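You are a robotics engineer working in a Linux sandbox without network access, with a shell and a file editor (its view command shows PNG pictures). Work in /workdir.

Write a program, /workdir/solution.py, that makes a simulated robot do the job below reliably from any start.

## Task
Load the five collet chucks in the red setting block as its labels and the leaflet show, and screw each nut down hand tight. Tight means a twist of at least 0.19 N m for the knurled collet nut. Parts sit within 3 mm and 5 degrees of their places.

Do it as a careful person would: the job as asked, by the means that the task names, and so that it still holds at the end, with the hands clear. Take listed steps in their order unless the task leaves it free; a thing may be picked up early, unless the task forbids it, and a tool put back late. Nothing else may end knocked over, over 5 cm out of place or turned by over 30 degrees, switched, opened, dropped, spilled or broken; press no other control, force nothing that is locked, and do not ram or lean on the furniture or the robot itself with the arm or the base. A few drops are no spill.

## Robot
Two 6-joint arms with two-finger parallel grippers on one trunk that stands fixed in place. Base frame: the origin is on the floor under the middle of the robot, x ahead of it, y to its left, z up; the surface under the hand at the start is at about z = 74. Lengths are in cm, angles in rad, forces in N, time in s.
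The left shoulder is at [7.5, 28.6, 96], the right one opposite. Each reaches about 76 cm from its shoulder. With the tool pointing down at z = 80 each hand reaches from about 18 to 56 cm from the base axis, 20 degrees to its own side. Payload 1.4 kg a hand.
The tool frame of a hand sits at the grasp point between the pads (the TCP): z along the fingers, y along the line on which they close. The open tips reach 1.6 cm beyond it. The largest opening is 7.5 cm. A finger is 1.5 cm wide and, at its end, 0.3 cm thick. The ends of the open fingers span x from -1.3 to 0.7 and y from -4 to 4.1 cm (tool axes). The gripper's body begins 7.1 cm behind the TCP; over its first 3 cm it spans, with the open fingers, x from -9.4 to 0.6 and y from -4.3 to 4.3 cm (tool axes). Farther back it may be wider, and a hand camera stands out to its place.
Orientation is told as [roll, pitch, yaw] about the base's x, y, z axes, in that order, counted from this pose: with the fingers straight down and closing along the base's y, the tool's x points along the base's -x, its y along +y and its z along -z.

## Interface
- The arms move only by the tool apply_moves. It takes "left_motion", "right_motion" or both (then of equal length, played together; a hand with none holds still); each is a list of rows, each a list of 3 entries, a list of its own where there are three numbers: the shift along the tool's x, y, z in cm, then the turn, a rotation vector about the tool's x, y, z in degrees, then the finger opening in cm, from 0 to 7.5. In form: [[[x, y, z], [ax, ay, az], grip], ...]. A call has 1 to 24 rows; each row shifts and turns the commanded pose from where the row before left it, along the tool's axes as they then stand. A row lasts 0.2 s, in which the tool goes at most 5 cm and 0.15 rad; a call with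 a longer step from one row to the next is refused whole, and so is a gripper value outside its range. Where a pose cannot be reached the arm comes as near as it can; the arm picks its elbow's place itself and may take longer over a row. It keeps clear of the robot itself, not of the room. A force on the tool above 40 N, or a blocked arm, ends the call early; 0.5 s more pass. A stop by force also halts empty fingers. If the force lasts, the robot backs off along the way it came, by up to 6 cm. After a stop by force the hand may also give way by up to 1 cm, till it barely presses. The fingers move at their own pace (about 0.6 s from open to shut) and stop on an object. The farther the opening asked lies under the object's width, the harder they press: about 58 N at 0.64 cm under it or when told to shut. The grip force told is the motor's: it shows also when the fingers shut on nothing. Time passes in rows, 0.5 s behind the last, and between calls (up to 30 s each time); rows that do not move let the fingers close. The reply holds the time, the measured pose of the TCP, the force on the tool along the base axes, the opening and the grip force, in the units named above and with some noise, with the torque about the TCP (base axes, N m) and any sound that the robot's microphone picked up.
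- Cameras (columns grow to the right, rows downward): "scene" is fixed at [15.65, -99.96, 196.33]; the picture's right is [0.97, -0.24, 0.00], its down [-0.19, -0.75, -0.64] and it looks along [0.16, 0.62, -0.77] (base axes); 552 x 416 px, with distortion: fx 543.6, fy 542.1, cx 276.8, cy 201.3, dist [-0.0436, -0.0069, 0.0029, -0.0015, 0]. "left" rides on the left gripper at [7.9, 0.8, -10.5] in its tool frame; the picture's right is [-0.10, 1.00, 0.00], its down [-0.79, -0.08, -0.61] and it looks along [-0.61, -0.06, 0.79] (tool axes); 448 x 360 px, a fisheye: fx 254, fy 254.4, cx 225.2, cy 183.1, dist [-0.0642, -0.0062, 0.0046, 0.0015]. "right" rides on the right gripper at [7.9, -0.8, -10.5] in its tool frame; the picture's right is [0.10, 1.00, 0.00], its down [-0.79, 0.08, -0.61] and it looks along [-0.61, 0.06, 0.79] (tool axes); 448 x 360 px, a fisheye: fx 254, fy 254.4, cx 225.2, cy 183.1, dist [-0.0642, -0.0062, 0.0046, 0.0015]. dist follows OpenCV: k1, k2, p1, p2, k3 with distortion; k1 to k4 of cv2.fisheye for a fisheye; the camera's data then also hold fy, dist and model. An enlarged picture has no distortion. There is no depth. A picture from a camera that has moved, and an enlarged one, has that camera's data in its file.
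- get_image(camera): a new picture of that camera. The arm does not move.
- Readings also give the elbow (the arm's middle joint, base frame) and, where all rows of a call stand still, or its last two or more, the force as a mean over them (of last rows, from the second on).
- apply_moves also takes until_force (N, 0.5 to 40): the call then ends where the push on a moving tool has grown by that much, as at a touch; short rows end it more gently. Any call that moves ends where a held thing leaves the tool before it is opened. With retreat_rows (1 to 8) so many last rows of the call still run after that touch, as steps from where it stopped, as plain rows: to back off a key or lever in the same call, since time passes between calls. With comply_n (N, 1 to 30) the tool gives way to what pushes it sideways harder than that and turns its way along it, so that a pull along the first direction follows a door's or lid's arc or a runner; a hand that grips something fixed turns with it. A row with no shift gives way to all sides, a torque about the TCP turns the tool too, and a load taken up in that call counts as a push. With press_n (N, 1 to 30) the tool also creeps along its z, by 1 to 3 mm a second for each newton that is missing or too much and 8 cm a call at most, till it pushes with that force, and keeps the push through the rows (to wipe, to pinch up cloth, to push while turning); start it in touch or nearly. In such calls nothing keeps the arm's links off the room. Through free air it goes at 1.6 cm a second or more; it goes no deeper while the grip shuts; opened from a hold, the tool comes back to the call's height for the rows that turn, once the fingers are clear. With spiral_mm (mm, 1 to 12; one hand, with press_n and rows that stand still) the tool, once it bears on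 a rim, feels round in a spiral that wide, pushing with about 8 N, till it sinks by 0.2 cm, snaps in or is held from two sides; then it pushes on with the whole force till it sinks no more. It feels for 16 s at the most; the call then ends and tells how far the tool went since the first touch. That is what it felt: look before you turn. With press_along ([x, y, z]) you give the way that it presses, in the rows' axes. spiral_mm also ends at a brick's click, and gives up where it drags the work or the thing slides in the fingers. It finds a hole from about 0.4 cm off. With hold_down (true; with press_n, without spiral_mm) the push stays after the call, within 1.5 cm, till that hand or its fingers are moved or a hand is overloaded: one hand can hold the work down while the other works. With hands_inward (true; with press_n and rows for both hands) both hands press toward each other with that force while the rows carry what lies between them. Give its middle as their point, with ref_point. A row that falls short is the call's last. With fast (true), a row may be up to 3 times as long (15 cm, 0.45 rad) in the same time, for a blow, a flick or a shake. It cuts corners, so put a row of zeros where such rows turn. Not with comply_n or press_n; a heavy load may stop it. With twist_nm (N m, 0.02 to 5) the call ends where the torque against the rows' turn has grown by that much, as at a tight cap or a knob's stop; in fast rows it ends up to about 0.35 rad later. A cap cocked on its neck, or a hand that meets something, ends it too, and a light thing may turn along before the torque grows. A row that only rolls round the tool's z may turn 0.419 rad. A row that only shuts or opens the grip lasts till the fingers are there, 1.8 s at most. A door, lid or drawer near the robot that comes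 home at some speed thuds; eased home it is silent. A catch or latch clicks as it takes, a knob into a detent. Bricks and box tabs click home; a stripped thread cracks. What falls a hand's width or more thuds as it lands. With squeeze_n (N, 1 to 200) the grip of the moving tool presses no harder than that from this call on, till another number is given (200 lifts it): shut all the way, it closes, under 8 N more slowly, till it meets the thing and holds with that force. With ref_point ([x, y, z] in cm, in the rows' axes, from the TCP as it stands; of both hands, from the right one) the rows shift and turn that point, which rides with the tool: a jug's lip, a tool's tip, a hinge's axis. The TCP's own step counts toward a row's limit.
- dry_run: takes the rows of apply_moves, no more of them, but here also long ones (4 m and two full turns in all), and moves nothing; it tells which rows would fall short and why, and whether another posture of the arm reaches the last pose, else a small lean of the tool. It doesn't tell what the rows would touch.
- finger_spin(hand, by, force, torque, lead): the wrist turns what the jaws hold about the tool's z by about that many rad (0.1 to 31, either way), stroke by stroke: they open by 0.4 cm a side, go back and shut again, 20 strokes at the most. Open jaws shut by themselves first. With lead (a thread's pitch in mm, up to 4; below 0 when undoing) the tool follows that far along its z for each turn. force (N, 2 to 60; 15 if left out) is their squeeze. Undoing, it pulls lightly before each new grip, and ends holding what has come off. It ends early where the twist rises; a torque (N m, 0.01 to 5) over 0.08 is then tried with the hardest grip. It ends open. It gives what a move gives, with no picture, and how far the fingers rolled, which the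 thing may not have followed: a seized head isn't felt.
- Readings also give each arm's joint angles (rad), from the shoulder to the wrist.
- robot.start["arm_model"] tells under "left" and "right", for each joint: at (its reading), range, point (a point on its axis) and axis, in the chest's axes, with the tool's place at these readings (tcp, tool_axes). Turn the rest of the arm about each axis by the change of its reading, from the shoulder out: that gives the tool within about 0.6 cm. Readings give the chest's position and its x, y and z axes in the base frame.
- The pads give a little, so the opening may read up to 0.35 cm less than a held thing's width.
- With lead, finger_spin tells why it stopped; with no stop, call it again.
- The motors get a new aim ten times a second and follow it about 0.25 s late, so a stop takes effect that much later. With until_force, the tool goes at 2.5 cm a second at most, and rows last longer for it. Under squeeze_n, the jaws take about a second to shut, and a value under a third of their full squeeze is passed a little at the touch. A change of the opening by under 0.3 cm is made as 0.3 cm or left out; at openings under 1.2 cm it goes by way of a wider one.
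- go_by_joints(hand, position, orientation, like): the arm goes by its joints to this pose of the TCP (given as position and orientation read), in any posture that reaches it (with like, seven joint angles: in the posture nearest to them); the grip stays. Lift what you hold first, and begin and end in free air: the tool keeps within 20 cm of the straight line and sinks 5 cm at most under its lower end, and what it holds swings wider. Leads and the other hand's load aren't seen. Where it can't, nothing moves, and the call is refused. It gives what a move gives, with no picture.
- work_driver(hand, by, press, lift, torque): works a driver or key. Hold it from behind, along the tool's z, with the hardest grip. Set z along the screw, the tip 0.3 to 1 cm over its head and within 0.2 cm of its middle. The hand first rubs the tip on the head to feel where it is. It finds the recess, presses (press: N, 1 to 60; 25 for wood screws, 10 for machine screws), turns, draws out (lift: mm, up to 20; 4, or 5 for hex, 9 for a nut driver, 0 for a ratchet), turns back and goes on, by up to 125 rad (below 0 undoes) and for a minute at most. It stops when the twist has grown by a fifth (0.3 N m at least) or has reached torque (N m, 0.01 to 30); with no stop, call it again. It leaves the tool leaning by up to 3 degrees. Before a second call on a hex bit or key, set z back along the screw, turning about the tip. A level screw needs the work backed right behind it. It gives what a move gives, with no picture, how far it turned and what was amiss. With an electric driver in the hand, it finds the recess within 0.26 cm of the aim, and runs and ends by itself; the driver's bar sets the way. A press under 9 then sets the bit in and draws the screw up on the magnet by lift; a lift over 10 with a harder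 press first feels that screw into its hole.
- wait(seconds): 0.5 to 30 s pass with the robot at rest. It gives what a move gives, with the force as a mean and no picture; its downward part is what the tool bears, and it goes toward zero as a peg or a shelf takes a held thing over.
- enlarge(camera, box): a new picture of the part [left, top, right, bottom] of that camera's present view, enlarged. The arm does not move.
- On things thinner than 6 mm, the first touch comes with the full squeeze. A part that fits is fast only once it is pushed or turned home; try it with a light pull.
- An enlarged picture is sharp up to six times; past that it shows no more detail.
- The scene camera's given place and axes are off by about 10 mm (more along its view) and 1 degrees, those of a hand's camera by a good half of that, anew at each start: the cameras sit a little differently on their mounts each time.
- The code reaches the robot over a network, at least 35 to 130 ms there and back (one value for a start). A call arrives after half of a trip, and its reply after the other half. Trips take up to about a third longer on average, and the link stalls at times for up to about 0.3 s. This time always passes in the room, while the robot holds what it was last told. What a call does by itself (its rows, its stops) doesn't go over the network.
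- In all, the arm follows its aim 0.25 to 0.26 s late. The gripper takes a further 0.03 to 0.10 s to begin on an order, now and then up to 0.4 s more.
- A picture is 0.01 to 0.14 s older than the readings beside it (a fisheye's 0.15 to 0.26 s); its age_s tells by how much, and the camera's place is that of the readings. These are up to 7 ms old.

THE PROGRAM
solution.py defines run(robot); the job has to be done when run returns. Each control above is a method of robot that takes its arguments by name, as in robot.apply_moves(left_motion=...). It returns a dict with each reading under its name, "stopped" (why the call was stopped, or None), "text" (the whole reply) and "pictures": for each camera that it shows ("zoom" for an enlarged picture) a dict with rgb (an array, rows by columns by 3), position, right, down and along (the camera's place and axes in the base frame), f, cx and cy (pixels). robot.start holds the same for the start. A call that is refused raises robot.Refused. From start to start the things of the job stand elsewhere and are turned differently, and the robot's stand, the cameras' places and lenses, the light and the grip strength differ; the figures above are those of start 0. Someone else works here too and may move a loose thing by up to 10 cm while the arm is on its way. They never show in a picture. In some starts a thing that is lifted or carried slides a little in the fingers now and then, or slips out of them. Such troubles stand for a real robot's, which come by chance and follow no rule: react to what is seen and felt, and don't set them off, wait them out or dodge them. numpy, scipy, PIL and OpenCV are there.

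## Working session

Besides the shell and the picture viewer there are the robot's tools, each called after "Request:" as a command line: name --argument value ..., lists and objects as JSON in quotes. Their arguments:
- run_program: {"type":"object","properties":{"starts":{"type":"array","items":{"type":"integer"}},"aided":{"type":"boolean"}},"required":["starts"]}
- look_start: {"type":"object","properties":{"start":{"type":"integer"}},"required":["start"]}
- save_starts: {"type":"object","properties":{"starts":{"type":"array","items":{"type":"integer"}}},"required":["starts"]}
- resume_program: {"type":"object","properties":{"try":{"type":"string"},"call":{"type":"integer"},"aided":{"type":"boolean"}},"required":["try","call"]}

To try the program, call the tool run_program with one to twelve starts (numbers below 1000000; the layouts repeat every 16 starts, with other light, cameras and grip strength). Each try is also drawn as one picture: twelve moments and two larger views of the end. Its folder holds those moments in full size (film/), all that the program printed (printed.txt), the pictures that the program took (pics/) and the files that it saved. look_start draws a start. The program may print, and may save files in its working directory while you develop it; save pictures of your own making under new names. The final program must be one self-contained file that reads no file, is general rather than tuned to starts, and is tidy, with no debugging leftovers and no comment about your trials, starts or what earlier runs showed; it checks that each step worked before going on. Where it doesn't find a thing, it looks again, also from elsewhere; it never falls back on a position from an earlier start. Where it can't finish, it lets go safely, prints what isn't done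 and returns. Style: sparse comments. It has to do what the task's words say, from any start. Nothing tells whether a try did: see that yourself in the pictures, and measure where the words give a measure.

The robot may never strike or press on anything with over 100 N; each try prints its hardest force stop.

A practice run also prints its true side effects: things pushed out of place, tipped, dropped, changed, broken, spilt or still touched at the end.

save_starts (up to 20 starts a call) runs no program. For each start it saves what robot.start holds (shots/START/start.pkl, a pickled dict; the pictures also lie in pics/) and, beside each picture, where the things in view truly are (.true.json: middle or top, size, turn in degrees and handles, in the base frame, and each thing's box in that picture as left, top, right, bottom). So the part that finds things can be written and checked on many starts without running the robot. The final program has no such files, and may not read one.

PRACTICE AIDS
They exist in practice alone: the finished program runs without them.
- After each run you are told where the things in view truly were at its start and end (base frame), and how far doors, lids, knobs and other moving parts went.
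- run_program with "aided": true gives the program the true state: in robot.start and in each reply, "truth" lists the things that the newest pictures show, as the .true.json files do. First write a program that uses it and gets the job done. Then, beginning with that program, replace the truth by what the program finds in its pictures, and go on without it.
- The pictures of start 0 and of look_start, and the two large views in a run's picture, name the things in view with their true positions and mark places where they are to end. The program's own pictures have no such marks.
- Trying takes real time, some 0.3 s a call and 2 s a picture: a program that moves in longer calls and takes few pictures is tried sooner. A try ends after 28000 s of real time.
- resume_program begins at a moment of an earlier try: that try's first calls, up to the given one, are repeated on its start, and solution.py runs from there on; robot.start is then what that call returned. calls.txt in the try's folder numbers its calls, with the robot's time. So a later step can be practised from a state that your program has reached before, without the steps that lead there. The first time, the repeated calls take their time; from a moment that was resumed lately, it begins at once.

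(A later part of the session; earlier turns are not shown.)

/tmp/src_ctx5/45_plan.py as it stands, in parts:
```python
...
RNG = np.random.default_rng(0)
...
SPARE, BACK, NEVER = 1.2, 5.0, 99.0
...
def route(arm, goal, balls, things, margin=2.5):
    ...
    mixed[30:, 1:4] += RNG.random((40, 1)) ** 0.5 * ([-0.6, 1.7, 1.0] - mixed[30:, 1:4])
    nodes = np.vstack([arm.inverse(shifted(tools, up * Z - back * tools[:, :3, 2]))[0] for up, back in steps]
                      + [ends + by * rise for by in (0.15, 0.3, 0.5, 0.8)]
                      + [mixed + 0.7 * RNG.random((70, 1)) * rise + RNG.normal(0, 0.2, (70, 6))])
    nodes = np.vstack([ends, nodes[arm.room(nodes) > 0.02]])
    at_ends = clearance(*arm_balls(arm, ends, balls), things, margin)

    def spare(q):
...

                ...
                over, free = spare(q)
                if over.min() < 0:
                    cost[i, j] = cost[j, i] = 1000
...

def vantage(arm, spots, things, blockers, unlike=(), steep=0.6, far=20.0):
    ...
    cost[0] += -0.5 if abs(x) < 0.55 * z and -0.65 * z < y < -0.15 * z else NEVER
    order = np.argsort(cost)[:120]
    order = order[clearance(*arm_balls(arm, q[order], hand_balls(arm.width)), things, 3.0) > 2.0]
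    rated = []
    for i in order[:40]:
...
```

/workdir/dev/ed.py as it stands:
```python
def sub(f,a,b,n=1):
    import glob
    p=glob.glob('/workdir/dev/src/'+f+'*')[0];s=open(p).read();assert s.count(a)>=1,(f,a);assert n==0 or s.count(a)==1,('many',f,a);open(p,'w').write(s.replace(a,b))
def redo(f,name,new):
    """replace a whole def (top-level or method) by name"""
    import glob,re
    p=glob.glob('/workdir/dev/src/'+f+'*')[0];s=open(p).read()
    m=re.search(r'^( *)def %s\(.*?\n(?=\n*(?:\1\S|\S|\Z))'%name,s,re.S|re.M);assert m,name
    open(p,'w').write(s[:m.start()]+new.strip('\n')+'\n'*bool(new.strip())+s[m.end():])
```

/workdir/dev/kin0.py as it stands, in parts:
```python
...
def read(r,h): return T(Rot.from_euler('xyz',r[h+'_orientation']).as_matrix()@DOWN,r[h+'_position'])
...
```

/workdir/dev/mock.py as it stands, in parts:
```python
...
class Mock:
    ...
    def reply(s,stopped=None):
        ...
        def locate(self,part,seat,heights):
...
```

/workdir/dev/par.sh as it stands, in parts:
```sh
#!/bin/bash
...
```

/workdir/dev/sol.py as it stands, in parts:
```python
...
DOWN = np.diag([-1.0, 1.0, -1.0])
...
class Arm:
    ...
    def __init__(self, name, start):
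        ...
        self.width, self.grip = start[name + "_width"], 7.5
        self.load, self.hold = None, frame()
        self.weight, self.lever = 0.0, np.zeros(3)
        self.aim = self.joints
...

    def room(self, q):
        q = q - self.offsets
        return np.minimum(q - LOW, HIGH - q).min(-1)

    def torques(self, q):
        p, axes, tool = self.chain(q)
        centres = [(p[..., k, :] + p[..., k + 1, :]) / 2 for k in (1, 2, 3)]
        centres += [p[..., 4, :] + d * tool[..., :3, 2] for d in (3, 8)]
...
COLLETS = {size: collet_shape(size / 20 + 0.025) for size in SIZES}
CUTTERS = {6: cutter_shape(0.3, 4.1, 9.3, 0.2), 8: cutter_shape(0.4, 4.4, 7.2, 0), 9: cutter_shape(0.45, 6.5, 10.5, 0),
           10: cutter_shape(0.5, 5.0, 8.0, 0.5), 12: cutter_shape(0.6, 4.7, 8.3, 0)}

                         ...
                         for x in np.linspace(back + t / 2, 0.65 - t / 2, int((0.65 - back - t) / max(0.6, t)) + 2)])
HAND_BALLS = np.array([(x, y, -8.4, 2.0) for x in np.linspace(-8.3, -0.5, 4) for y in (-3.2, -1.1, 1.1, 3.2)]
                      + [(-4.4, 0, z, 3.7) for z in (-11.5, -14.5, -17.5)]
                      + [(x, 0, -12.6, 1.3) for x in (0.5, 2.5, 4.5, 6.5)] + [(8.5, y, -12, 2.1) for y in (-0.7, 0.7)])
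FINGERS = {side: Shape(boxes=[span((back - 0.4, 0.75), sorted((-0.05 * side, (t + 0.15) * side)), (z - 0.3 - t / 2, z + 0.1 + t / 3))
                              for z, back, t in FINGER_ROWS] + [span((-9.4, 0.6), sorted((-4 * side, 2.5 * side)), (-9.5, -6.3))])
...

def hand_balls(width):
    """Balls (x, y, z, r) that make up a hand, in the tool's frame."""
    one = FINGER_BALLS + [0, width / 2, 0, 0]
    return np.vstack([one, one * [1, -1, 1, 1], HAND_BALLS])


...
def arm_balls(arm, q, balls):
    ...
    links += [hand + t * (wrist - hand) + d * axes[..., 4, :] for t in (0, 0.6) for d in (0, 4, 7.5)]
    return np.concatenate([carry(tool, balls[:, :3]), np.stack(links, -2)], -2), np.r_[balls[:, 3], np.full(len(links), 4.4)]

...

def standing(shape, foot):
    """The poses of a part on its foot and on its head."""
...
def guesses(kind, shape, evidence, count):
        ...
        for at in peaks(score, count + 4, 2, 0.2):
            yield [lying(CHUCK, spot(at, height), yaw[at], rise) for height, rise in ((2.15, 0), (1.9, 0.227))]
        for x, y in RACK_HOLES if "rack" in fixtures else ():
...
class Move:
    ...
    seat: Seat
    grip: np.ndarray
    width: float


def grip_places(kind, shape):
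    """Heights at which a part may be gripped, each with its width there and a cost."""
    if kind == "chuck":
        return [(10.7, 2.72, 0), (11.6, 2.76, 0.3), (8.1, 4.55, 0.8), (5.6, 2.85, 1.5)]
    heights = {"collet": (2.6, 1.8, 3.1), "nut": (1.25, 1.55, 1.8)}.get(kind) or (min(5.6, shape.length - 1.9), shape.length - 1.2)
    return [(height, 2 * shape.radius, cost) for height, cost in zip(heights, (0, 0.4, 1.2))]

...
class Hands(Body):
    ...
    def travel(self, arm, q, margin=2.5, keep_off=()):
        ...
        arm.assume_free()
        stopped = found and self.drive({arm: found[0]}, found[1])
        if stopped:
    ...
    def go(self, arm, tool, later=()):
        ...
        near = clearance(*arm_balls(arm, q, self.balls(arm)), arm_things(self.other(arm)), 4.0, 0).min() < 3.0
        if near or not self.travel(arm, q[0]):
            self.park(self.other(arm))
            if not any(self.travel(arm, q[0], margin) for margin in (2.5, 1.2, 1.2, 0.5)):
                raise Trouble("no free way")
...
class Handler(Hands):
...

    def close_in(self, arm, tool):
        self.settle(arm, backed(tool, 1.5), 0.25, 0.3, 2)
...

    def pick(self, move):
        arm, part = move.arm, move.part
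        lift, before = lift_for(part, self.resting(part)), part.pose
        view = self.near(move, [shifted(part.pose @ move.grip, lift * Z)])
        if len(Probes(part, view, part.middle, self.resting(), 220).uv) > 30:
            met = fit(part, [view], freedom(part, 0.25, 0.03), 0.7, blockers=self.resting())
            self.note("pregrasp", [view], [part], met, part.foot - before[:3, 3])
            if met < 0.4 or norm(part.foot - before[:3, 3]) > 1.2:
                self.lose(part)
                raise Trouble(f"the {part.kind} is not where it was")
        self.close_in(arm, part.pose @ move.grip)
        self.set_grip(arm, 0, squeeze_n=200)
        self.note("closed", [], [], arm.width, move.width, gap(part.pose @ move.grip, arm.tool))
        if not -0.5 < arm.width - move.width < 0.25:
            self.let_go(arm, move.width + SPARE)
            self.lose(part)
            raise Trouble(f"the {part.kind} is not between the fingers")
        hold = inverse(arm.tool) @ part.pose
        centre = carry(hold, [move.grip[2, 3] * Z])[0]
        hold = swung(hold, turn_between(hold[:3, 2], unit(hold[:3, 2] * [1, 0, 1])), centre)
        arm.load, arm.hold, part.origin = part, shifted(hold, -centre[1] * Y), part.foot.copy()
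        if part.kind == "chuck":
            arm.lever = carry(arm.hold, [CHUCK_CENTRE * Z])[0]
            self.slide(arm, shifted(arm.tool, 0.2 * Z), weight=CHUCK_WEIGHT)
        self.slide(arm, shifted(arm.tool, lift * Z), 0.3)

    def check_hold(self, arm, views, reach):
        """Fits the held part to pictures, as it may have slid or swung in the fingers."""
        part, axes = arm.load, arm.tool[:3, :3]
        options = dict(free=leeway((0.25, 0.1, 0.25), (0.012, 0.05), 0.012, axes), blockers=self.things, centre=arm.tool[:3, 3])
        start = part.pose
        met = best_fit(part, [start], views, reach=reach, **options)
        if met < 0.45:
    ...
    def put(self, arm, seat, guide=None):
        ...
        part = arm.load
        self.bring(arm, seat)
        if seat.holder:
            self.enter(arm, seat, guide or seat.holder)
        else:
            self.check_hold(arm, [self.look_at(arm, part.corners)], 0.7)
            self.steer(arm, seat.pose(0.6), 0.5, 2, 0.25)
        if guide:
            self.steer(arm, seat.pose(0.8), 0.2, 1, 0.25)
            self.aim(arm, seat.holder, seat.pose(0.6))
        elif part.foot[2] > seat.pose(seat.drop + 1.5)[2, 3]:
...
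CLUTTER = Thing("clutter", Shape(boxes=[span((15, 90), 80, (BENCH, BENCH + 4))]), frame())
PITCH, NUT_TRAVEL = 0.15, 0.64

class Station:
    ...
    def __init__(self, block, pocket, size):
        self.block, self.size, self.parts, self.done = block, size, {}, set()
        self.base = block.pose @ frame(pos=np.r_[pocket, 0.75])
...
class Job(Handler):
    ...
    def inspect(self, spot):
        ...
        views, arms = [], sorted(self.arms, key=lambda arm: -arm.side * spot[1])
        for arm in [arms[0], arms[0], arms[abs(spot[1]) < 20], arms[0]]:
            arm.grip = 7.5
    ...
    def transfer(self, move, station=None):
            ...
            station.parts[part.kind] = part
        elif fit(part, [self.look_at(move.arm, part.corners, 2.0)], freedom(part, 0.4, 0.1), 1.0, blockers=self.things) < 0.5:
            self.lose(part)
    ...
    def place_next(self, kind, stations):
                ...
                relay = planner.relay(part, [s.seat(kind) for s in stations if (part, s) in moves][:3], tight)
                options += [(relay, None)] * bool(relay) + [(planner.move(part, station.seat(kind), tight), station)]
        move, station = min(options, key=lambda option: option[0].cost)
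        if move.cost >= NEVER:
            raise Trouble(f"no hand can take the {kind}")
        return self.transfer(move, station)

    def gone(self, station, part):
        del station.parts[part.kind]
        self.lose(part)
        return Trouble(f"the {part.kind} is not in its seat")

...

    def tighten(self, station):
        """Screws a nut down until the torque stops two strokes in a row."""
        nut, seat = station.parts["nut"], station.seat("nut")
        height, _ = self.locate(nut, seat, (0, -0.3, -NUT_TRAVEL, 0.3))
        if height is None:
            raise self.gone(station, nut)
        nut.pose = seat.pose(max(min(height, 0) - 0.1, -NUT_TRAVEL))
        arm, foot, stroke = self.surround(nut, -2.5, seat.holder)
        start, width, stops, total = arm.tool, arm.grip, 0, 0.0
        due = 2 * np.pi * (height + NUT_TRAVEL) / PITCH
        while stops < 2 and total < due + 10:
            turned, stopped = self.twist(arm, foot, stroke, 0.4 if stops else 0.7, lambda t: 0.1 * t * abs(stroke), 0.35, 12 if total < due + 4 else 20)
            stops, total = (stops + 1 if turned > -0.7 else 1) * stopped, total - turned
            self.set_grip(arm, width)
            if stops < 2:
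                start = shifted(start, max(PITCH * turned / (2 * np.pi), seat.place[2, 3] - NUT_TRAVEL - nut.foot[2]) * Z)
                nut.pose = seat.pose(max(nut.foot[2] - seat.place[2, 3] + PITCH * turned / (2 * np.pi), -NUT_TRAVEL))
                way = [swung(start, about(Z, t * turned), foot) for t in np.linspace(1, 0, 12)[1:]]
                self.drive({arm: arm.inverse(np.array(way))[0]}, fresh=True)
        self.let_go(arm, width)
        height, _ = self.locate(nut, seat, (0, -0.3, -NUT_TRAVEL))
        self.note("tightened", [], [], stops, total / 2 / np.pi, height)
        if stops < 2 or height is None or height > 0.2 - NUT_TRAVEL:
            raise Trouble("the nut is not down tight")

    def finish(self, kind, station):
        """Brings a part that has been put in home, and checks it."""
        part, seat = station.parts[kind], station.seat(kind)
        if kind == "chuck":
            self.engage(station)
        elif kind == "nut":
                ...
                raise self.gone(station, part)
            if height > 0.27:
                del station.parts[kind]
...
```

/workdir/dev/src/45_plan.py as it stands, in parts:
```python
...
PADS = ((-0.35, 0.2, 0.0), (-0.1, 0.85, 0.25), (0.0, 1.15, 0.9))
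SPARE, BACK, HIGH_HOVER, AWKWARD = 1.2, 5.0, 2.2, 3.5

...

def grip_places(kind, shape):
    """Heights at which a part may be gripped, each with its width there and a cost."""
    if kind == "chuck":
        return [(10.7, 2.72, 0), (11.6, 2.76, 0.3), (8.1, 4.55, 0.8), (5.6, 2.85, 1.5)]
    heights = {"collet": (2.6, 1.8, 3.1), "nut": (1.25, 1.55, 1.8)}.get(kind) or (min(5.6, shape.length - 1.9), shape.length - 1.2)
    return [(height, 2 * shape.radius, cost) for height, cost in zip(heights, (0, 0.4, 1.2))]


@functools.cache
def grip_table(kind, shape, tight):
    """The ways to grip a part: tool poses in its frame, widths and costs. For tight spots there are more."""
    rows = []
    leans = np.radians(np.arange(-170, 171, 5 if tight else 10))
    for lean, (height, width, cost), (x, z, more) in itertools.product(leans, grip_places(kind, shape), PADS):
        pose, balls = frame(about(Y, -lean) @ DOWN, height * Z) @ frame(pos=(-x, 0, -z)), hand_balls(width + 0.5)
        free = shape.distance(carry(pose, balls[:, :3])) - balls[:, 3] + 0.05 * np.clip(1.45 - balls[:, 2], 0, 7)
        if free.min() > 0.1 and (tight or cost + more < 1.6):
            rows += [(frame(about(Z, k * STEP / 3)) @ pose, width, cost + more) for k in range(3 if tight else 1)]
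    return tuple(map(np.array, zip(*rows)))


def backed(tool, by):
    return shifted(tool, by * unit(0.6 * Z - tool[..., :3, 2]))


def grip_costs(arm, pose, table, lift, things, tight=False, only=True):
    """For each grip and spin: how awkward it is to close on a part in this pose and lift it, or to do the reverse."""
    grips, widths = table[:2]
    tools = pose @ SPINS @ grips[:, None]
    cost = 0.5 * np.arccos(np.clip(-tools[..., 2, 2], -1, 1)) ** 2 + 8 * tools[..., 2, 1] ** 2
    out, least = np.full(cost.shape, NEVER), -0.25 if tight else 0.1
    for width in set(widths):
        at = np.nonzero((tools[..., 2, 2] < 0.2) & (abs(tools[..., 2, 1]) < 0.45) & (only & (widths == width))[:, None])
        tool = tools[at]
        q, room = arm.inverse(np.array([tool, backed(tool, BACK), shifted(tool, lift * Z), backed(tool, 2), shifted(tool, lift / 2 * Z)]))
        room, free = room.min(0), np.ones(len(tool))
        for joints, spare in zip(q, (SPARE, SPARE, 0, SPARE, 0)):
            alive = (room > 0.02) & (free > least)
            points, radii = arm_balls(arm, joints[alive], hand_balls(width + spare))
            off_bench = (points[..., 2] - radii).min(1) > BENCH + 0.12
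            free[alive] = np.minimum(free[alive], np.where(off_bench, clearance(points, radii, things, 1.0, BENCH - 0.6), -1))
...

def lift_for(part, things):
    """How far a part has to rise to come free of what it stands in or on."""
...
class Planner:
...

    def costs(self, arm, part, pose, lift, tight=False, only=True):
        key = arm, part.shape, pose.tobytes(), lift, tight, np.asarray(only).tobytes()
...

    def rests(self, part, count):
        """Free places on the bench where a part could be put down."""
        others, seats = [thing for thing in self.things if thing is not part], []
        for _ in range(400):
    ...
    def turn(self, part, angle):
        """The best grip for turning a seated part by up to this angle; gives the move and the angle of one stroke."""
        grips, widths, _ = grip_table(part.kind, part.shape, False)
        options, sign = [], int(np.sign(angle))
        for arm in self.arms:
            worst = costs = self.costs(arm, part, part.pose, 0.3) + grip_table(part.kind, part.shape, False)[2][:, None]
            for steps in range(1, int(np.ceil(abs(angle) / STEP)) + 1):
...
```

```bash
cd /workdir/dev; cp -r src /workdir/keep/src_ctx6; cat > x_run.py <<'EOF'
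class Leave(BaseException):
    pass


def run(robot):
    job = spied(Job)(robot, RESUME(robot) if "RESUME" in globals() else None)
    save = job.save
    def check(tag=""):
        save(tag)
        if os.path.exists("/workdir/dev/STOP") or os.path.exists("STOP") or job.reply["clock"] > LIMIT: raise Leave
    job.save = check
    job.SKIP = job.SKIP + ("save", "SKIP")
    try:
        job.work()
    except Leave:
        print("left")
    except Exception:
        traceback.print_exc(file=job.log); job.log.flush(); print(traceback.format_exc()[-400:])
    job.note("END")


LIMIT = 3300
EOF
cat > q.py <<'EOF'
from ed import *
sub('80','arms[abs(spot[1]) < 20]','arms[int(abs(spot[1]) < 20)]')
redo('10','room','''
    def room(self, q):
        """The least distance from a limit; the wrist also keeps off the first joint's axis."""
        pitches = np.cumsum(q[..., 1:4], -1) - [0, BEND, 0]
        out = 2 + np.sin(pitches) @ [UPPER, FORE, WRIST]
        return np.minimum(np.minimum(q - self.offsets - LOW, HIGH + self.offsets - q).min(-1), (out - 5) / 10)
''')
sub('26','''HAND_BALLS = np.array(''','''BODY_BALLS = np.array(''')
sub('26','''FINGERS = {side''','''HAND_BALLS = np.vstack([FINGER_BALLS, FINGER_BALLS * [1, -1, 1, 1], BODY_BALLS])
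OPENING = np.outer(np.repeat([0.5, -0.5, 0], [len(FINGER_BALLS), len(FINGER_BALLS), len(BODY_BALLS)]), [0, 1, 0, 0])
FINGERS = {side''')
redo('26','hand_balls','''
def hand_balls(width):
    """Balls (x, y, z, r) that make up a hand, in the tool's frame."""
    return HAND_BALLS + np.multiply.outer(width, OPENING)
''')
sub('26','''    return np.concatenate([carry(tool, balls[:, :3]), np.stack(links, -2)], -2), np.r_[balls[:, 3], np.full(len(links), 4.4)]''',
'''    radii = np.pad(balls[..., 3], [(0, 0)] * (balls.ndim - 2) + [(0, len(links))], constant_values=4.4)
    return np.concatenate([carry(tool, balls[..., :3]), np.stack(links, -2)], -2), radii''')
# route
sub('44','''    nodes = np.vstack([arm.inverse(shifted(tools, up * Z - back * tools[:, :3, 2]))[0] for up, back in steps]
''','''    straight = shifted(blend(*tools, 5)[:-1], np.multiply.outer([0, 5, 11], Z)[:, None])
    nearby = shifted(tools, RNG.normal([0, 0, 4], 4, (10, 2, 3)))
    nodes = np.vstack([arm.inverse(shifted(tools, up * Z - back * tools[:, :3, 2]))[0] for up, back in steps]
                      + [arm.inverse(poses.reshape(-1, 4, 4))[0] for poses in (straight, nearby)]
''')
sub('44','''    at_ends = clearance(*arm_balls(arm, ends, balls), things, margin)
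''','''    at_ends, least_room = clearance(*arm_balls(arm, ends, balls), things, margin), min(arm.room(ends).min(), 0) - 0.01
''')
sub('44','''                if over.min() < 0:''','''                if over.min() < 0 or arm.room(q).min() < least_room:''')
sub('44','''    order = np.argsort(cost)[:120]
    order = order[clearance(*arm_balls(arm, q[order], hand_balls(arm.width)), things, 3.0) > 2.0]
''','''    order = np.argsort(cost)
    order = order[clearance(*arm_balls(arm, q[order], hand_balls(arm.width)), things, 2.1) > 2.0]
''')
sub('65','''        stopped = found and self.drive({arm: found[0]}, found[1])''','''        stopped = found and self.drive({arm: found[0]}, found[1] * (0.55 if arm.weight else 1))''')
sub('65','''        if near or not self.travel(arm, q[0]):
            self.park(self.other(arm))
            if not any(self.travel(arm, q[0], margin) for margin in (2.5, 1.2, 1.2, 0.5)):''',
'''        wide = 3.8 if arm.weight else 2.5
        if near or not self.travel(arm, q[0], wide):
            self.park(self.other(arm))
            if not any(self.travel(arm, q[0], margin) for margin in (wide, 2.0, 1.2, 1.2, 0.5)):''')
EOF
python3 q.py; sed -n 1,5p src/45_plan.py >/dev/null; python3 - <<'EOF'
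import re
p='/workdir/dev/src/45_plan.py';s=open(p).read()
a=s.index('def grip_places');b=s.index('def lift_for')
s=s[:a]+'''def grip_places(kind, shape):
    """Heights at which a part may be gripped, each with its width there and a cost."""
    if kind == "chuck":
        return [(10.7, 2.72, 0), (11.6, 2.76, 0.6), (8.1, 4.55, 0.8), (5.6, 2.85, 1.5)]
    heights = {"collet": (2.6, 1.8, 3.1), "nut": (1.25, 1.55, 1.8)}.get(kind) or (min(5.6, shape.length - 1.9), shape.length - 1.2)
    return [(height, 2 * shape.radius, cost) for height, cost in zip(heights, (0, 0.4, 1.2))]


def grips_at(shape, places, lean, pad, spin=0.0, slant=0.0):
    """Tool poses in a part's frame, widths and costs. Pad runs from 0 (a deep grip) to 2 (by the very tips)."""
    height, width, cost = np.transpose(places)
    x, z, more = (np.interp(pad, range(len(PADS)), column) for column in np.transpose(PADS))
    rot = about(Z, spin) @ about(X, slant) @ about(Y, -lean) @ DOWN
    poses = frame(rot, np.outer(height, Z)) @ frame(pos=-np.outer(x, X) - np.outer(z, Z))
    width = width * np.cos(slant) + 2.2 * abs(np.sin(slant))
    balls = hand_balls(width + 0.5)
    free = shape.distance(carry(poses, balls[..., :3])) - balls[..., 3] + 0.05 * np.clip(1.45 - balls[..., 2], 0, 7)
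    return poses, width, np.where(free.min(1) > 0.1, cost + more + 12 * np.square(slant), 2 * NEVER)


@functools.cache
def grip_table(kind, shape):
    """The plain ways to grip a part."""
    rows = itertools.product(grip_places(kind, shape), np.radians(np.arange(-170, 171, 10)), range(len(PADS)))
    table = grips_at(shape, *map(np.array, zip(*rows)))
    return tuple(column[table[2] < 1.6] for column in table)


def backed(tool, by):
    return shifted(tool, by * unit(0.6 * Z - tool[..., :3, 2]))


def tool_costs(arm, tools, widths, lift, things, least, slack=0.0):
    """How awkward it is to close the hand in these poses and lift, or the reverse. Within slack, misses are graded."""
    out = np.full(len(tools), 2 * NEVER)
    at = np.nonzero((tools[:, 2, 2] < 0.2) & (abs(tools[:, 2, 1]) < 0.45))[0]
    tool, room, free = tools[at], np.ones(len(at)), np.ones(len(at))
    stages = [(tool, SPARE), (backed(tool, BACK), SPARE), (shifted(tool, lift * Z), 0), (backed(tool, 2), SPARE), (shifted(tool, lift / 2 * Z), 0)]
    joints, rooms = arm.inverse(np.array([pose for pose, _ in stages]))
    room = rooms.min(0)
    for q, (_, spare) in zip(joints, stages):
        alive = np.nonzero((room > 0.02 - slack / 10) & (free > least - slack))[0]
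        for some in np.array_split(alive, len(alive) // 500 + 1):
            points, radii = arm_balls(arm, q[some], hand_balls(widths[at[some]] + spare))
            over_bench = (points[..., 2] - radii).min(1) - BENCH - 0.12
            free[some] = np.minimum(free[some], clearance(points, radii, things, 1.0, BENCH - 0.6))
            free[some] = np.minimum(free[some], np.where(over_bench < 0, least + over_bench, 1))
    miss = np.maximum(10 * (0.02 - room), 0) + np.maximum(least - free, 0)
    cost = 0.5 * np.arccos(np.clip(-tool[:, 2, 2], -1, 1)) ** 2 + 8 * tool[:, 2, 1] ** 2 + 3 * (1 - free) ** 2 + 40 * np.maximum(0.25 - room, 0) ** 2
    out[at] = np.where(miss > 0, NEVER + miss, cost)
    return out


def grip_costs(arm, pose, table, lift, things, tight=False):
    """The costs of each grip of a table at each spin, for a part in this pose."""
    tools = (pose @ SPINS @ table[0][:, None]).reshape(-1, 4, 4)
    return tool_costs(arm, tools, np.repeat(table[1], len(SPINS)), lift, things, LEAST[tight]).reshape(-1, len(SPINS))


def tight_grips(arm, part, lift, things):
    """The best grips on a part in a tight spot that a random search finds; small parts may be gripped aslant."""
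    places, most = np.array(grip_places(part.kind, part.shape)), 0.33 * (part.kind in ("collet", "nut"))
    low, high = np.array([-2.97, 0, -4, -most]), np.array([2.97, 2, 4, most])
    which, values = RNG.integers(len(places), size=8000), RNG.uniform(low, high, (8000, 4))
    for spread, keep in ((0.04, 60), (0.02, 40), (0.01, 24), (0.005, 16), (0, 12)):
        chunks = [grips_at(part.shape, places[which[i:i + 1000]], *values[i:i + 1000].T) for i in range(0, len(which), 1000)]
        table = [np.concatenate(column) for column in zip(*chunks)]
        costs, fits = table[2].copy(), table[2] < NEVER
        costs[fits] += tool_costs(arm, part.pose @ table[0][fits], table[1][fits], lift, things, LEAST[True], 1.5)
        costs = np.where(costs > NEVER, costs - 0.9 * table[2] * fits, costs)
        best = np.argsort(costs)[:keep]
        steps = RNG.normal(0, spread, (20, keep, 4)) * [1, 4, 1, 3] * (high - low)
        steps[0] = 0
        which, values = np.tile(which[best], 20), np.clip(values[best] + steps, low, high).reshape(-1, 4)
    return tuple(column[best] for column in table)


'''+s[b:]
a=s.index('    def costs(self');b=s.index('    def rests(')
s=s[:a]+'''    def others(self, part):
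        return [thing for thing in self.things if thing is not part]

    def table(self, arm, part, tight):
        if tight and (arm, part) not in self.known:
            self.known[arm, part] = tight_grips(arm, part, lift_for(part, self.others(part)), self.others(part))
        return self.known[arm, part] if tight else grip_table(part.kind, part.shape)

    def costs(self, arm, part, pose, lift, tight=False):
        key = arm, part if tight else part.shape, pose.tobytes(), lift
        if key not in self.known:
            costs = grip_costs(arm, pose, self.table(arm, part, tight), lift, self.others(part), tight)
            self.known[key] = costs + self.whim * (RNG.random((len(costs), 1)) + RNG.random(len(SPINS)) + RNG.random())
        return self.known[key]

    def takes(self, arm, part, tight=False, pose=None):
        lift = lift_for(part, self.others(part)) if pose is None else 2.0
        return self.costs(arm, part, part.pose if pose is None else pose, lift, tight) + self.table(arm, part, tight)[2][:, None]

    def least_take(self, part, tight=False):
        return min(self.takes(arm, part, tight).min() for arm in self.arms)

    def move(self, part, seat, tight=False, pose=None):
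        """The least awkward way to bring a part straight to a seat."""
        moves, lift = [], seat.mouth - seat.drop + HIGH_HOVER if seat.holder else 2.0
        for arm in self.arms:
            grips, widths, _ = self.table(arm, part, tight)
            take = self.takes(arm, part, tight, pose)
            total = take.min(1)
            if total.min() < NEVER:
                total = total + self.costs(arm, part, seat.pose(seat.drop), lift, tight).min(1)
            best = total.argmin()
            moves.append(Move(total[best], arm, part, seat, SPINS[take[best].argmin()] @ grips[best], widths[best]))
        return min(moves, key=lambda move: move.cost)

'''+s[b:]
s=s.replace("others, seats = [thing for thing in self.things if thing is not part], []","others, seats = self.others(part), []")
s=s.replace("grips, widths, _ = grip_table(part.kind, part.shape, False)\n        options","grips, widths, grip_cost = grip_table(part.kind, part.shape)\n        options").replace("+ grip_table(part.kind, part.shape, False)[2][:, None]","+ grip_cost[:, None]")
s=s.replace("SPARE, BACK,","LEAST = {False: 0.1, True: -0.25}\nSPARE, BACK,")
s=s.replace("    tool, room, free = tools[at], np.ones(len(at)), np.ones(len(at))\n","    tool, free = tools[at], np.ones(len(at))\n")
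open(p,'w').write(s)
EOF
cat > q.py <<'EOF'
from util import *
import time
st=pickle.load(open('/workdir/shots/0/start.pkl','rb'));arms=[Arm(h,st) for h in('left','right')]
import sys
for s in range(16,32):
    things=unflat(pickle.load(open(f'/workdir/keep/world{s}.pkl','rb')),{});bench=np.load(f'/workdir/keep/bench{s}.npy')
    P=Planner(arms,things,bench)
    for t in things:
        if t.kind in KINDS and P.least_take(t)>3.5:
            t0=time.process_time();r=[]
            for rep in range(2):
                Q=Planner(arms,things,bench);r.append(Q.least_take(t,True))
            a=min(arms,key=lambda a:Q.takes(a,t,True).min());g=Q.table(a,t,True);i=Q.takes(a,t,True).min(1).argmin()
            print(s,fmt(t),'up%.1f'%t.axis[2],'%.1f'%P.least_take(t),np.array(r),'slant %.0f'%np.degrees(np.arcsin(g[0][i][2,1])),'gc %.1f'%g[2][i],'%.1fs'%((time.process_time()-t0)/2),flush=True)
EOF
python3 build.py && timeout 500 python3 q.py
```

```text
18 nut@[71.1 -8.2 75.1] up1.0 99.0 [3.73 3.72] slant -14 gc 2.4 0.2s
20 chuck@[51.  24.1 76.1] up0.0 99.4 [4.35 4.33] slant 0 gc 0.3 0.4s
21 collet6@[63.9 -0.2 75.8] up1.0 99.1 [5.11 5.1 ] slant -8 gc 2.2 0.4s
22 nut@[ 63.4 -16.3  75.1] up1.0 99.1 [4.79 4.85] slant 13 gc 2.7 0.4s
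23 chuck@[37.9 10.2 75.9] up0.2 3.6 [3.18 3.17] slant 0 gc 1.0 0.4s
23 chuck@[45.6 12.6 75.9] up0.2 4.4 [4.05 4.06] slant 0 gc 0.4 0.4s
24 collet6@[50.7 -4.8 75. ] up-0.0 99.2 [2.13 2.13] slant 13 gc 1.5 0.5s
25 chuck@[43.8  7.3 75.9] up0.2 99.1 [4.13 4.18] slant 0 gc 1.7 0.4s
25 chuck@[42.1  0.  76.2] up0.0 99.3 [3.15 3.16] slant 0 gc 1.7 0.4s
25 nut@[68.1 -4.6 75. ] up1.0 99.1 [5.18 5.19] slant -13 gc 2.4 0.3s
25 collet6@[ 54.1 -22.6  76.7] up1.0 99.0 [2.54 2.5 ] slant -5 gc 1.0 0.7s
27 chuck@[33.5 12.6 76.1] up0.0 99.2 [5.25 5.26] slant 0 gc 1.8 0.4s
27 nut@[ 16.8 -28.1  75.2] up1.0 99.0 [4.56 4.5 ] slant 0 gc 0.9 0.4s
```

```bash
cd /workdir/dev; grep -n "locate" ../runs/019_start30/log.txt | sed -n 14,18p | cut -c1-150; cat > q.py <<'EOF'
from util import *
ims=[]
for run in ('019_start30','019_start16','019_start17'):
    for f in sorted(glob.glob(f'/workdir/runs/{run}/n*_locate.pkl')):
        views,things,allt=unflat(pickle.load(open(f,'rb')),{})
        t=things[0]
        if t.kind=='cutter' and t.size==10:
            c=things[1]
            for v in views:
                side=unit(np.cross(Z,v.eye-c.foot));ims.append(rectify(v,np.r_[c.foot[:2],85.0],side,Z,(-1.5,1.5),(2,9.5),70,gain=1.5))
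mont(ims,6)
EOF
python3 q.py
```

```text
203:[425 t583 r1094 c61] n101_locate 0.77 0.77 [-0.01 -0.01  0.23] [0. 0. 1.]
220:[455 t616 r1149 c63] n109_locate 0.68 0.63 [ 0.02 -0.02  0.05] [0. 0. 1.]
243:[495 t660 r1226 c66] n121_locate 0.78 0.86 [-0.01 -0.02  0.09] [0.01 0.01 1.  ]
263:[532 t704 r1294 c68] n131_locate 0.79 0.74 [-0.   -0.02  0.04] [0. 0. 1.]
286:[568 t740 r1362 c70] n143_locate 0.87 0.75 [-0.03  0.    0.13] [ 0.01 -0.    1.  ]
```

View /tmp/a.png

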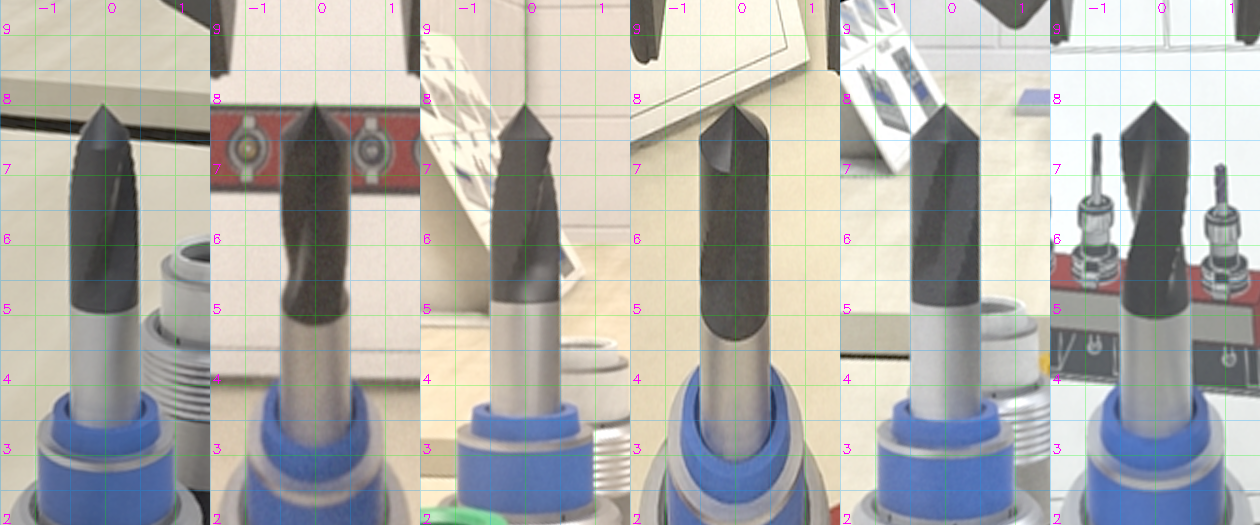

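```bash
cd /workdir/dev; cat > q.py <<'EOF'
from ed import *
sub('24','cutter_shape(0.5, 5.0, 8.0, 0.5)','cutter_shape(0.5, 5.2, 8.0, 0.5)')
sub('24','cutter_shape(0.3, 4.1, 9.3, 0.2)','cutter_shape(0.3, 4.16, 9.3, 0.2)')
sub('40','''def standing(shape''','''def chuck_rests(spot, yaw):
    """A chuck lies on its flange alone, or tipped onto its stud."""
    return [lying(CHUCK, np.r_[spot[:2], BENCH + height], yaw, rise) for height, rise in ((2.15, 0), (1.9, 0.227))]


def standing(shape''')
sub('40','''yield [lying(CHUCK, spot(at, height), yaw[at], rise) for height, rise in ((2.15, 0), (1.9, 0.227))]''','''yield chuck_rests(spot(at), yaw[at])''')
sub('10','''        self.load, self.hold = None, frame()
''','''        self.load, self.hold, self.pivot, self.slant = None, frame(), np.zeros(3), 0.0
''')
sub('70','''    def close_in(self''','''    def recheck(self, part, view, shift, reach):
        """Fits a resting part to a picture; gives the share of its edges that were met."""
        poses = [part.pose]
        if part.kind == "chuck" and not part.upright:
            poses += [pose for pose in chuck_rests(part.middle, heading(part.axis)) if pose[:3, 2] @ part.axis < 0.995]
        return best_fit(part, poses, [view], freedom(part, shift, shift / 6), reach, blockers=self.resting())

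    def close_in(self''')
redo('70','pick','''
    def pick(self, move):
        arm, part = move.arm, move.part
        lift, before = lift_for(part, self.resting(part)), part.at(part.pose)
        view = self.near(move, [shifted(part.pose @ move.grip, lift * Z)])
        if len(Probes(part, view, part.middle, self.resting(), 220).uv) > 30:
            met = self.recheck(part, view, 0.25, 0.7)
            self.note("pregrasp", [view], [part], met, part.foot - before.foot)
            if met < 0.4 or norm(part.middle - before.middle) > 1.2:
                self.lose(part)
                raise Trouble(f"the {part.kind} is not where it was")
        tool = part.pose @ move.grip
        if norm(part.foot - before.foot) > 0.6 and tool_costs(arm, tool[None], np.array([move.width]), lift, self.resting(part), -0.5) >= NEVER:
            raise Trouble(f"the {part.kind} needs another grip")
        self.close_in(arm, tool)
        self.set_grip(arm, 0, squeeze_n=200)
        self.note("closed", [], [], arm.width, move.width, gap(tool, arm.tool))
        square = min(move.width, 2 * part.shape.radius)
        if not square - 0.5 < arm.width < move.width + 0.25:
            self.let_go(arm, move.width + SPARE)
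            self.lose(part)
            raise Trouble(f"the {part.kind} is not between the fingers")
        hold, arm.slant = inverse(arm.tool) @ part.pose, abs(move.grip[2, 1])
        centre = carry(hold, [move.height * Z])[0]
        askew = np.clip((arm.width + 0.1 - square) / (move.width - square), 0, 1) if move.width > square + 0.05 else 0
        hold = swung(hold, turn_between(hold[:3, 2], unit(hold[:3, 2] * [1, askew, 1])), centre)
        arm.load, arm.hold, arm.pivot, part.origin = part, shifted(hold, -centre[1] * Y), centre * [1, 0, 1], part.foot.copy()
        if part.kind == "chuck":
            arm.lever = carry(arm.hold, [CHUCK_CENTRE * Z])[0]
            self.slide(arm, shifted(arm.tool, 0.2 * Z), weight=CHUCK_WEIGHT)
        self.slide(arm, shifted(arm.tool, lift * Z), 0.3)
''')
redo('70','check_hold','''
    def check_hold(self, arm, views, reach, wide=False):
        """Fits the held part to pictures, as it may have slid or swung in the fingers."""
        part, axes, pivot = arm.load, arm.tool[:3, :3], carry(arm.tool, [arm.pivot])[0]
        options = dict(free=leeway((0.25, 0.1, 0.25), (0.012 + arm.slant / 2, 0.05), 0.012, axes), blockers=self.things, centre=pivot)
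        start = part.pose
        met = best_fit(part, [start], views, reach=reach, **options)
        if met < (0.65 if wide else 0.45):
            swings = (0, -0.15, 0.15, -0.3, 0.3) + (-0.45, 0.45, -0.65, 0.65) * (part.kind == "chuck")
            poses = [shifted(swung(start, about(axes[:, 1], swing), pivot), -slid * Z) for swing in swings for slid in (0, 0.8)]
            met = best_fit(part, [part.pose] + poses, views, reach=0.7, **options)
        self.note("hold", views, [part], met, part.foot - start[:3, 3], np.degrees(gap(start, part.pose)[3:]))
        part.pose = part.pose if met > 0.3 else start
        arm.hold = inverse(arm.tool) @ part.pose
        arm.lever = carry(arm.hold, [CHUCK_CENTRE * Z])[0]
''')
sub('70','''        self.bring(arm, seat)
        if seat.holder:
            self.enter(arm, seat, guide or seat.holder)
        else:
            self.check_hold(arm, [self.look_at(arm, part.corners)], 0.7)
            self.steer''','''        self.bring(arm, seat)
        if part.kind == "chuck" or not seat.holder:
            self.check_hold(arm, [self.look_at(eye, part.corners, 2.5) for eye in (self.arms if seat.holder else [arm])], 0.7, True)
            if part.axis @ seat.place[:3, 2] < 0.99:
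                self.bring(arm, seat)
        if seat.holder:
            self.enter(arm, seat, guide or seat.holder)
        else:
            self.steer''')
sub('45','''    grip: np.ndarray
    width: float
''','''    grip: np.ndarray
    width: float

    @property
    def height(self):
        """The height on the part at which the pads meet it."""
        heights = np.array([place[0] for place in grip_places(self.part.kind, self.part.shape)])
        local = carry(inverse(self.grip), np.outer(heights, Z))[:, None]
        return heights[norm(local - [(x, 0, z) for x, z, _ in PADS]).min(1).argmin()]
''')
sub('80','''        elif fit(part, [self.look_at(move.arm, part.corners, 2.0)], freedom(part, 0.4, 0.1), 1.0, blockers=self.things) < 0.5:''',
'''        elif self.recheck(part, self.look_at(move.arm, part.corners, 2.0), 0.4, 1.0) < 0.5:''')
sub('80','''                options += [(relay, None)] * bool(relay) + [(planner.move(part, station.seat(kind), tight), station)]
        move, station = min(options, key=lambda option: option[0].cost)
        if move.cost >= NEVER:
            raise Trouble(f"no hand can take the {kind}")
        return self.transfer(move, station)
''','''                options += [(relay, None)] * bool(relay)
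                options += [(planner.move(part, station.seat(kind), True), station)] if tight and kind in ("chuck", "cutter") else []
        move, station = min(options, key=lambda option: option[0].cost)
        if move.cost < NEVER:
            return self.transfer(move, station)
        part = pairs[0][0]
        neighbours = [t for other in KINDS for t in self.loose(other) if t is not part and norm(t.middle - part.middle) < 14]
        if not any(self.fetch(t, self.stations) for t in sorted(neighbours, key=lambda t: part.distance(t.middle)) if t.kind != "cutter"):
            raise Trouble(f"no hand can take the {kind}")
''')
sub('80','PITCH, NUT_TRAVEL = 0.15, 0.64','PITCH, NUT_TRAVEL, NUT_TURN = 0.15, 0.62, 26.0')
sub('80','''self.block, self.size, self.parts, self.done = block, size, {}, set()''','''self.block, self.size, self.parts, self.done, self.turned = block, size, {}, set(), 0.0''')
redo('80','tighten','''
    def tighten(self, station):
        """Screws a nut down until the torque stops two strokes in a row."""
        nut, seat = station.parts["nut"], station.seat("nut")
        height, _ = self.locate(nut, seat, (0, -0.3, -NUT_TRAVEL, 0.3))
        if height is None:
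            station.turned = 0.0
            raise self.gone(station, nut)
        nut.pose = seat.pose(max(min(height, 0) - 0.1, -NUT_TRAVEL))
        arm, foot, stroke = self.surround(nut, -2.5, seat.holder)
        start, width, stops = arm.tool, arm.grip, 0
        limit = max(station.turned, NUT_TURN) + 12
        while stops < 2 and station.turned < limit:
            speed = 0.7 if station.turned - stroke < NUT_TURN - 2.5 and not stops else 0.3
            squeeze = 32 if station.turned < NUT_TURN + 5 else 200
            before, station.turned = station.turned, station.turned - stroke
            turned, stopped = self.twist(arm, foot, stroke, speed, lambda t: 0.1 * t * abs(stroke), 0.35, squeeze)
            stops, station.turned = (stops + 1 if turned > -0.7 else 1) * stopped, before - turned
            self.set_grip(arm, width)
            if stops < 2:
                sunk = max(PITCH * turned / (2 * np.pi), seat.place[2, 3] - NUT_TRAVEL - nut.foot[2])
                start, nut.pose = shifted(start, sunk * Z), shifted(nut.pose, sunk * Z)
                way = [swung(start, about(Z, t * turned), foot) for t in np.linspace(1, 0, 12)[1:]]
                self.drive({arm: arm.inverse(np.array(way))[0]}, fresh=True)
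        self.let_go(arm, width)
        height, _ = self.locate(nut, seat, (0, -0.3, -NUT_TRAVEL))
        self.note("tightened", [], [], stops, station.turned / 2 / np.pi, height)
        if stops < 2 or height is None or height > 0.2 - NUT_TRAVEL or station.turned < NUT_TURN - 4 and not self.whim:
            raise Trouble("the nut is not down tight")
''')
sub('80','if height > 0.27:','if height > 0.3:')
EOF
python3 q.py; python3 build.py; ./par.sh mock.py
```

```text
All five chucks are loaded and tight.
16 sim 1707 calls 890 pics 195 cpu 23 moves 21 trouble 0 set()
All five chucks are loaded and tight.
17 sim 1743 calls 940 pics 200 cpu 27 moves 23 trouble 0 set()
All five chucks are loaded and tight.
18 sim 1851 calls 1017 pics 199 cpu 23 moves 22 trouble 0 set()
All five chucks are loaded and tight.
19 sim 1803 calls 968 pics 199 cpu 27 moves 22 trouble 1 {' no hand can take the chuck'}
All five chucks are loaded and tight.
20 sim 1898 calls 1050 pics 206 cpu 27 moves 24 trouble 0 set()
All five chucks are loaded and tight.
21 sim 1867 calls 1023 pics 201 cpu 30 moves 23 trouble 0 set()
All five chucks are loaded and tight.
22 sim 1884 calls 1021 pics 203 cpu 29 moves 23 trouble 0 set()
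All five chucks are loaded and tight.
23 sim 1846 calls 1015 pics 202 cpu 26 moves 23 trouble 0 set()
Stopped: search
Not done: nut for 9 mm
24 sim 1676 calls 945 pics 186 cpu 22 moves 21 trouble 9 {' search'}
All five chucks are loaded and tight.
25 sim 1876 calls 1029 pics 206 cpu 29 moves 24 trouble 0 set()
All five chucks are loaded and tight.
26 sim 1827 calls 963 pics 205 cpu 31 moves 24 trouble 0 set()
All five chucks are loaded and tight.
27 sim 1820 calls 963 pics 211 cpu 31 moves 26 trouble 0 set()
All five chucks are loaded and tight.
28 sim 1914 calls 1058 pics 198 cpu 26 moves 22 trouble 0 set()
All five chucks are loaded and tight.
29 sim 1702 calls 907 pics 196 cpu 28 moves 21 trouble 0 set()
All five chucks are loaded and tight.
30 sim 1789 calls 967 pics 192 cpu 25 moves 20 trouble 0 set()
All five chucks are loaded and tight.
31 sim 1826 calls 994 pics 193 cpu 24 moves 20 trouble 0 set()
```

```bash
cd /workdir/dev; sed -i 's/    job.note("END")/    import resource\n    job.note("END", [], [], resource.getrusage(0).ru_maxrss \/\/ 1024, "MB")/' x_run.py; python3 build.py; ls STOP 2>/dev/null; grep -h -A6 "TROUBLE" /tmp/m/19/log.txt | cut -c1-160 | head; rm -f /tmp/cal*.pkl.bak; free -m
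```

```text
[176 t286 r8 c8] TROUBLE no hand can take the chuck
[176 t286 r8 c8] MOVE chuck@[27.  31.3 76. ] right 6.81 to None [37.28 11.55 76.3 ] 5.88 77.71
[178 t291 r8 c8] pregrasp 0.80 [0. 0. 0.]
[181 t296 r8 c8] closed 2.75 2.85 [-0.  0.  0. -0. -0.  0.]
[187 t312 r9 c8] hold 0.80 [0. 0. 0.] [-0. -0.  0.]
[188 t313 r9 c8] steer 0 [ 0.01  0.04 -0.01] [-0.56  0.41 -0.43]
[189 t314 r9 c9] steer 0 [ 0.01  0.01 -0.  ] [-0.56  0.41 -0.43]
               total        used        free      shared  buff/cache   available
Mem:            3984         382        3389          13         443        3601
Swap:              0           0           0
```

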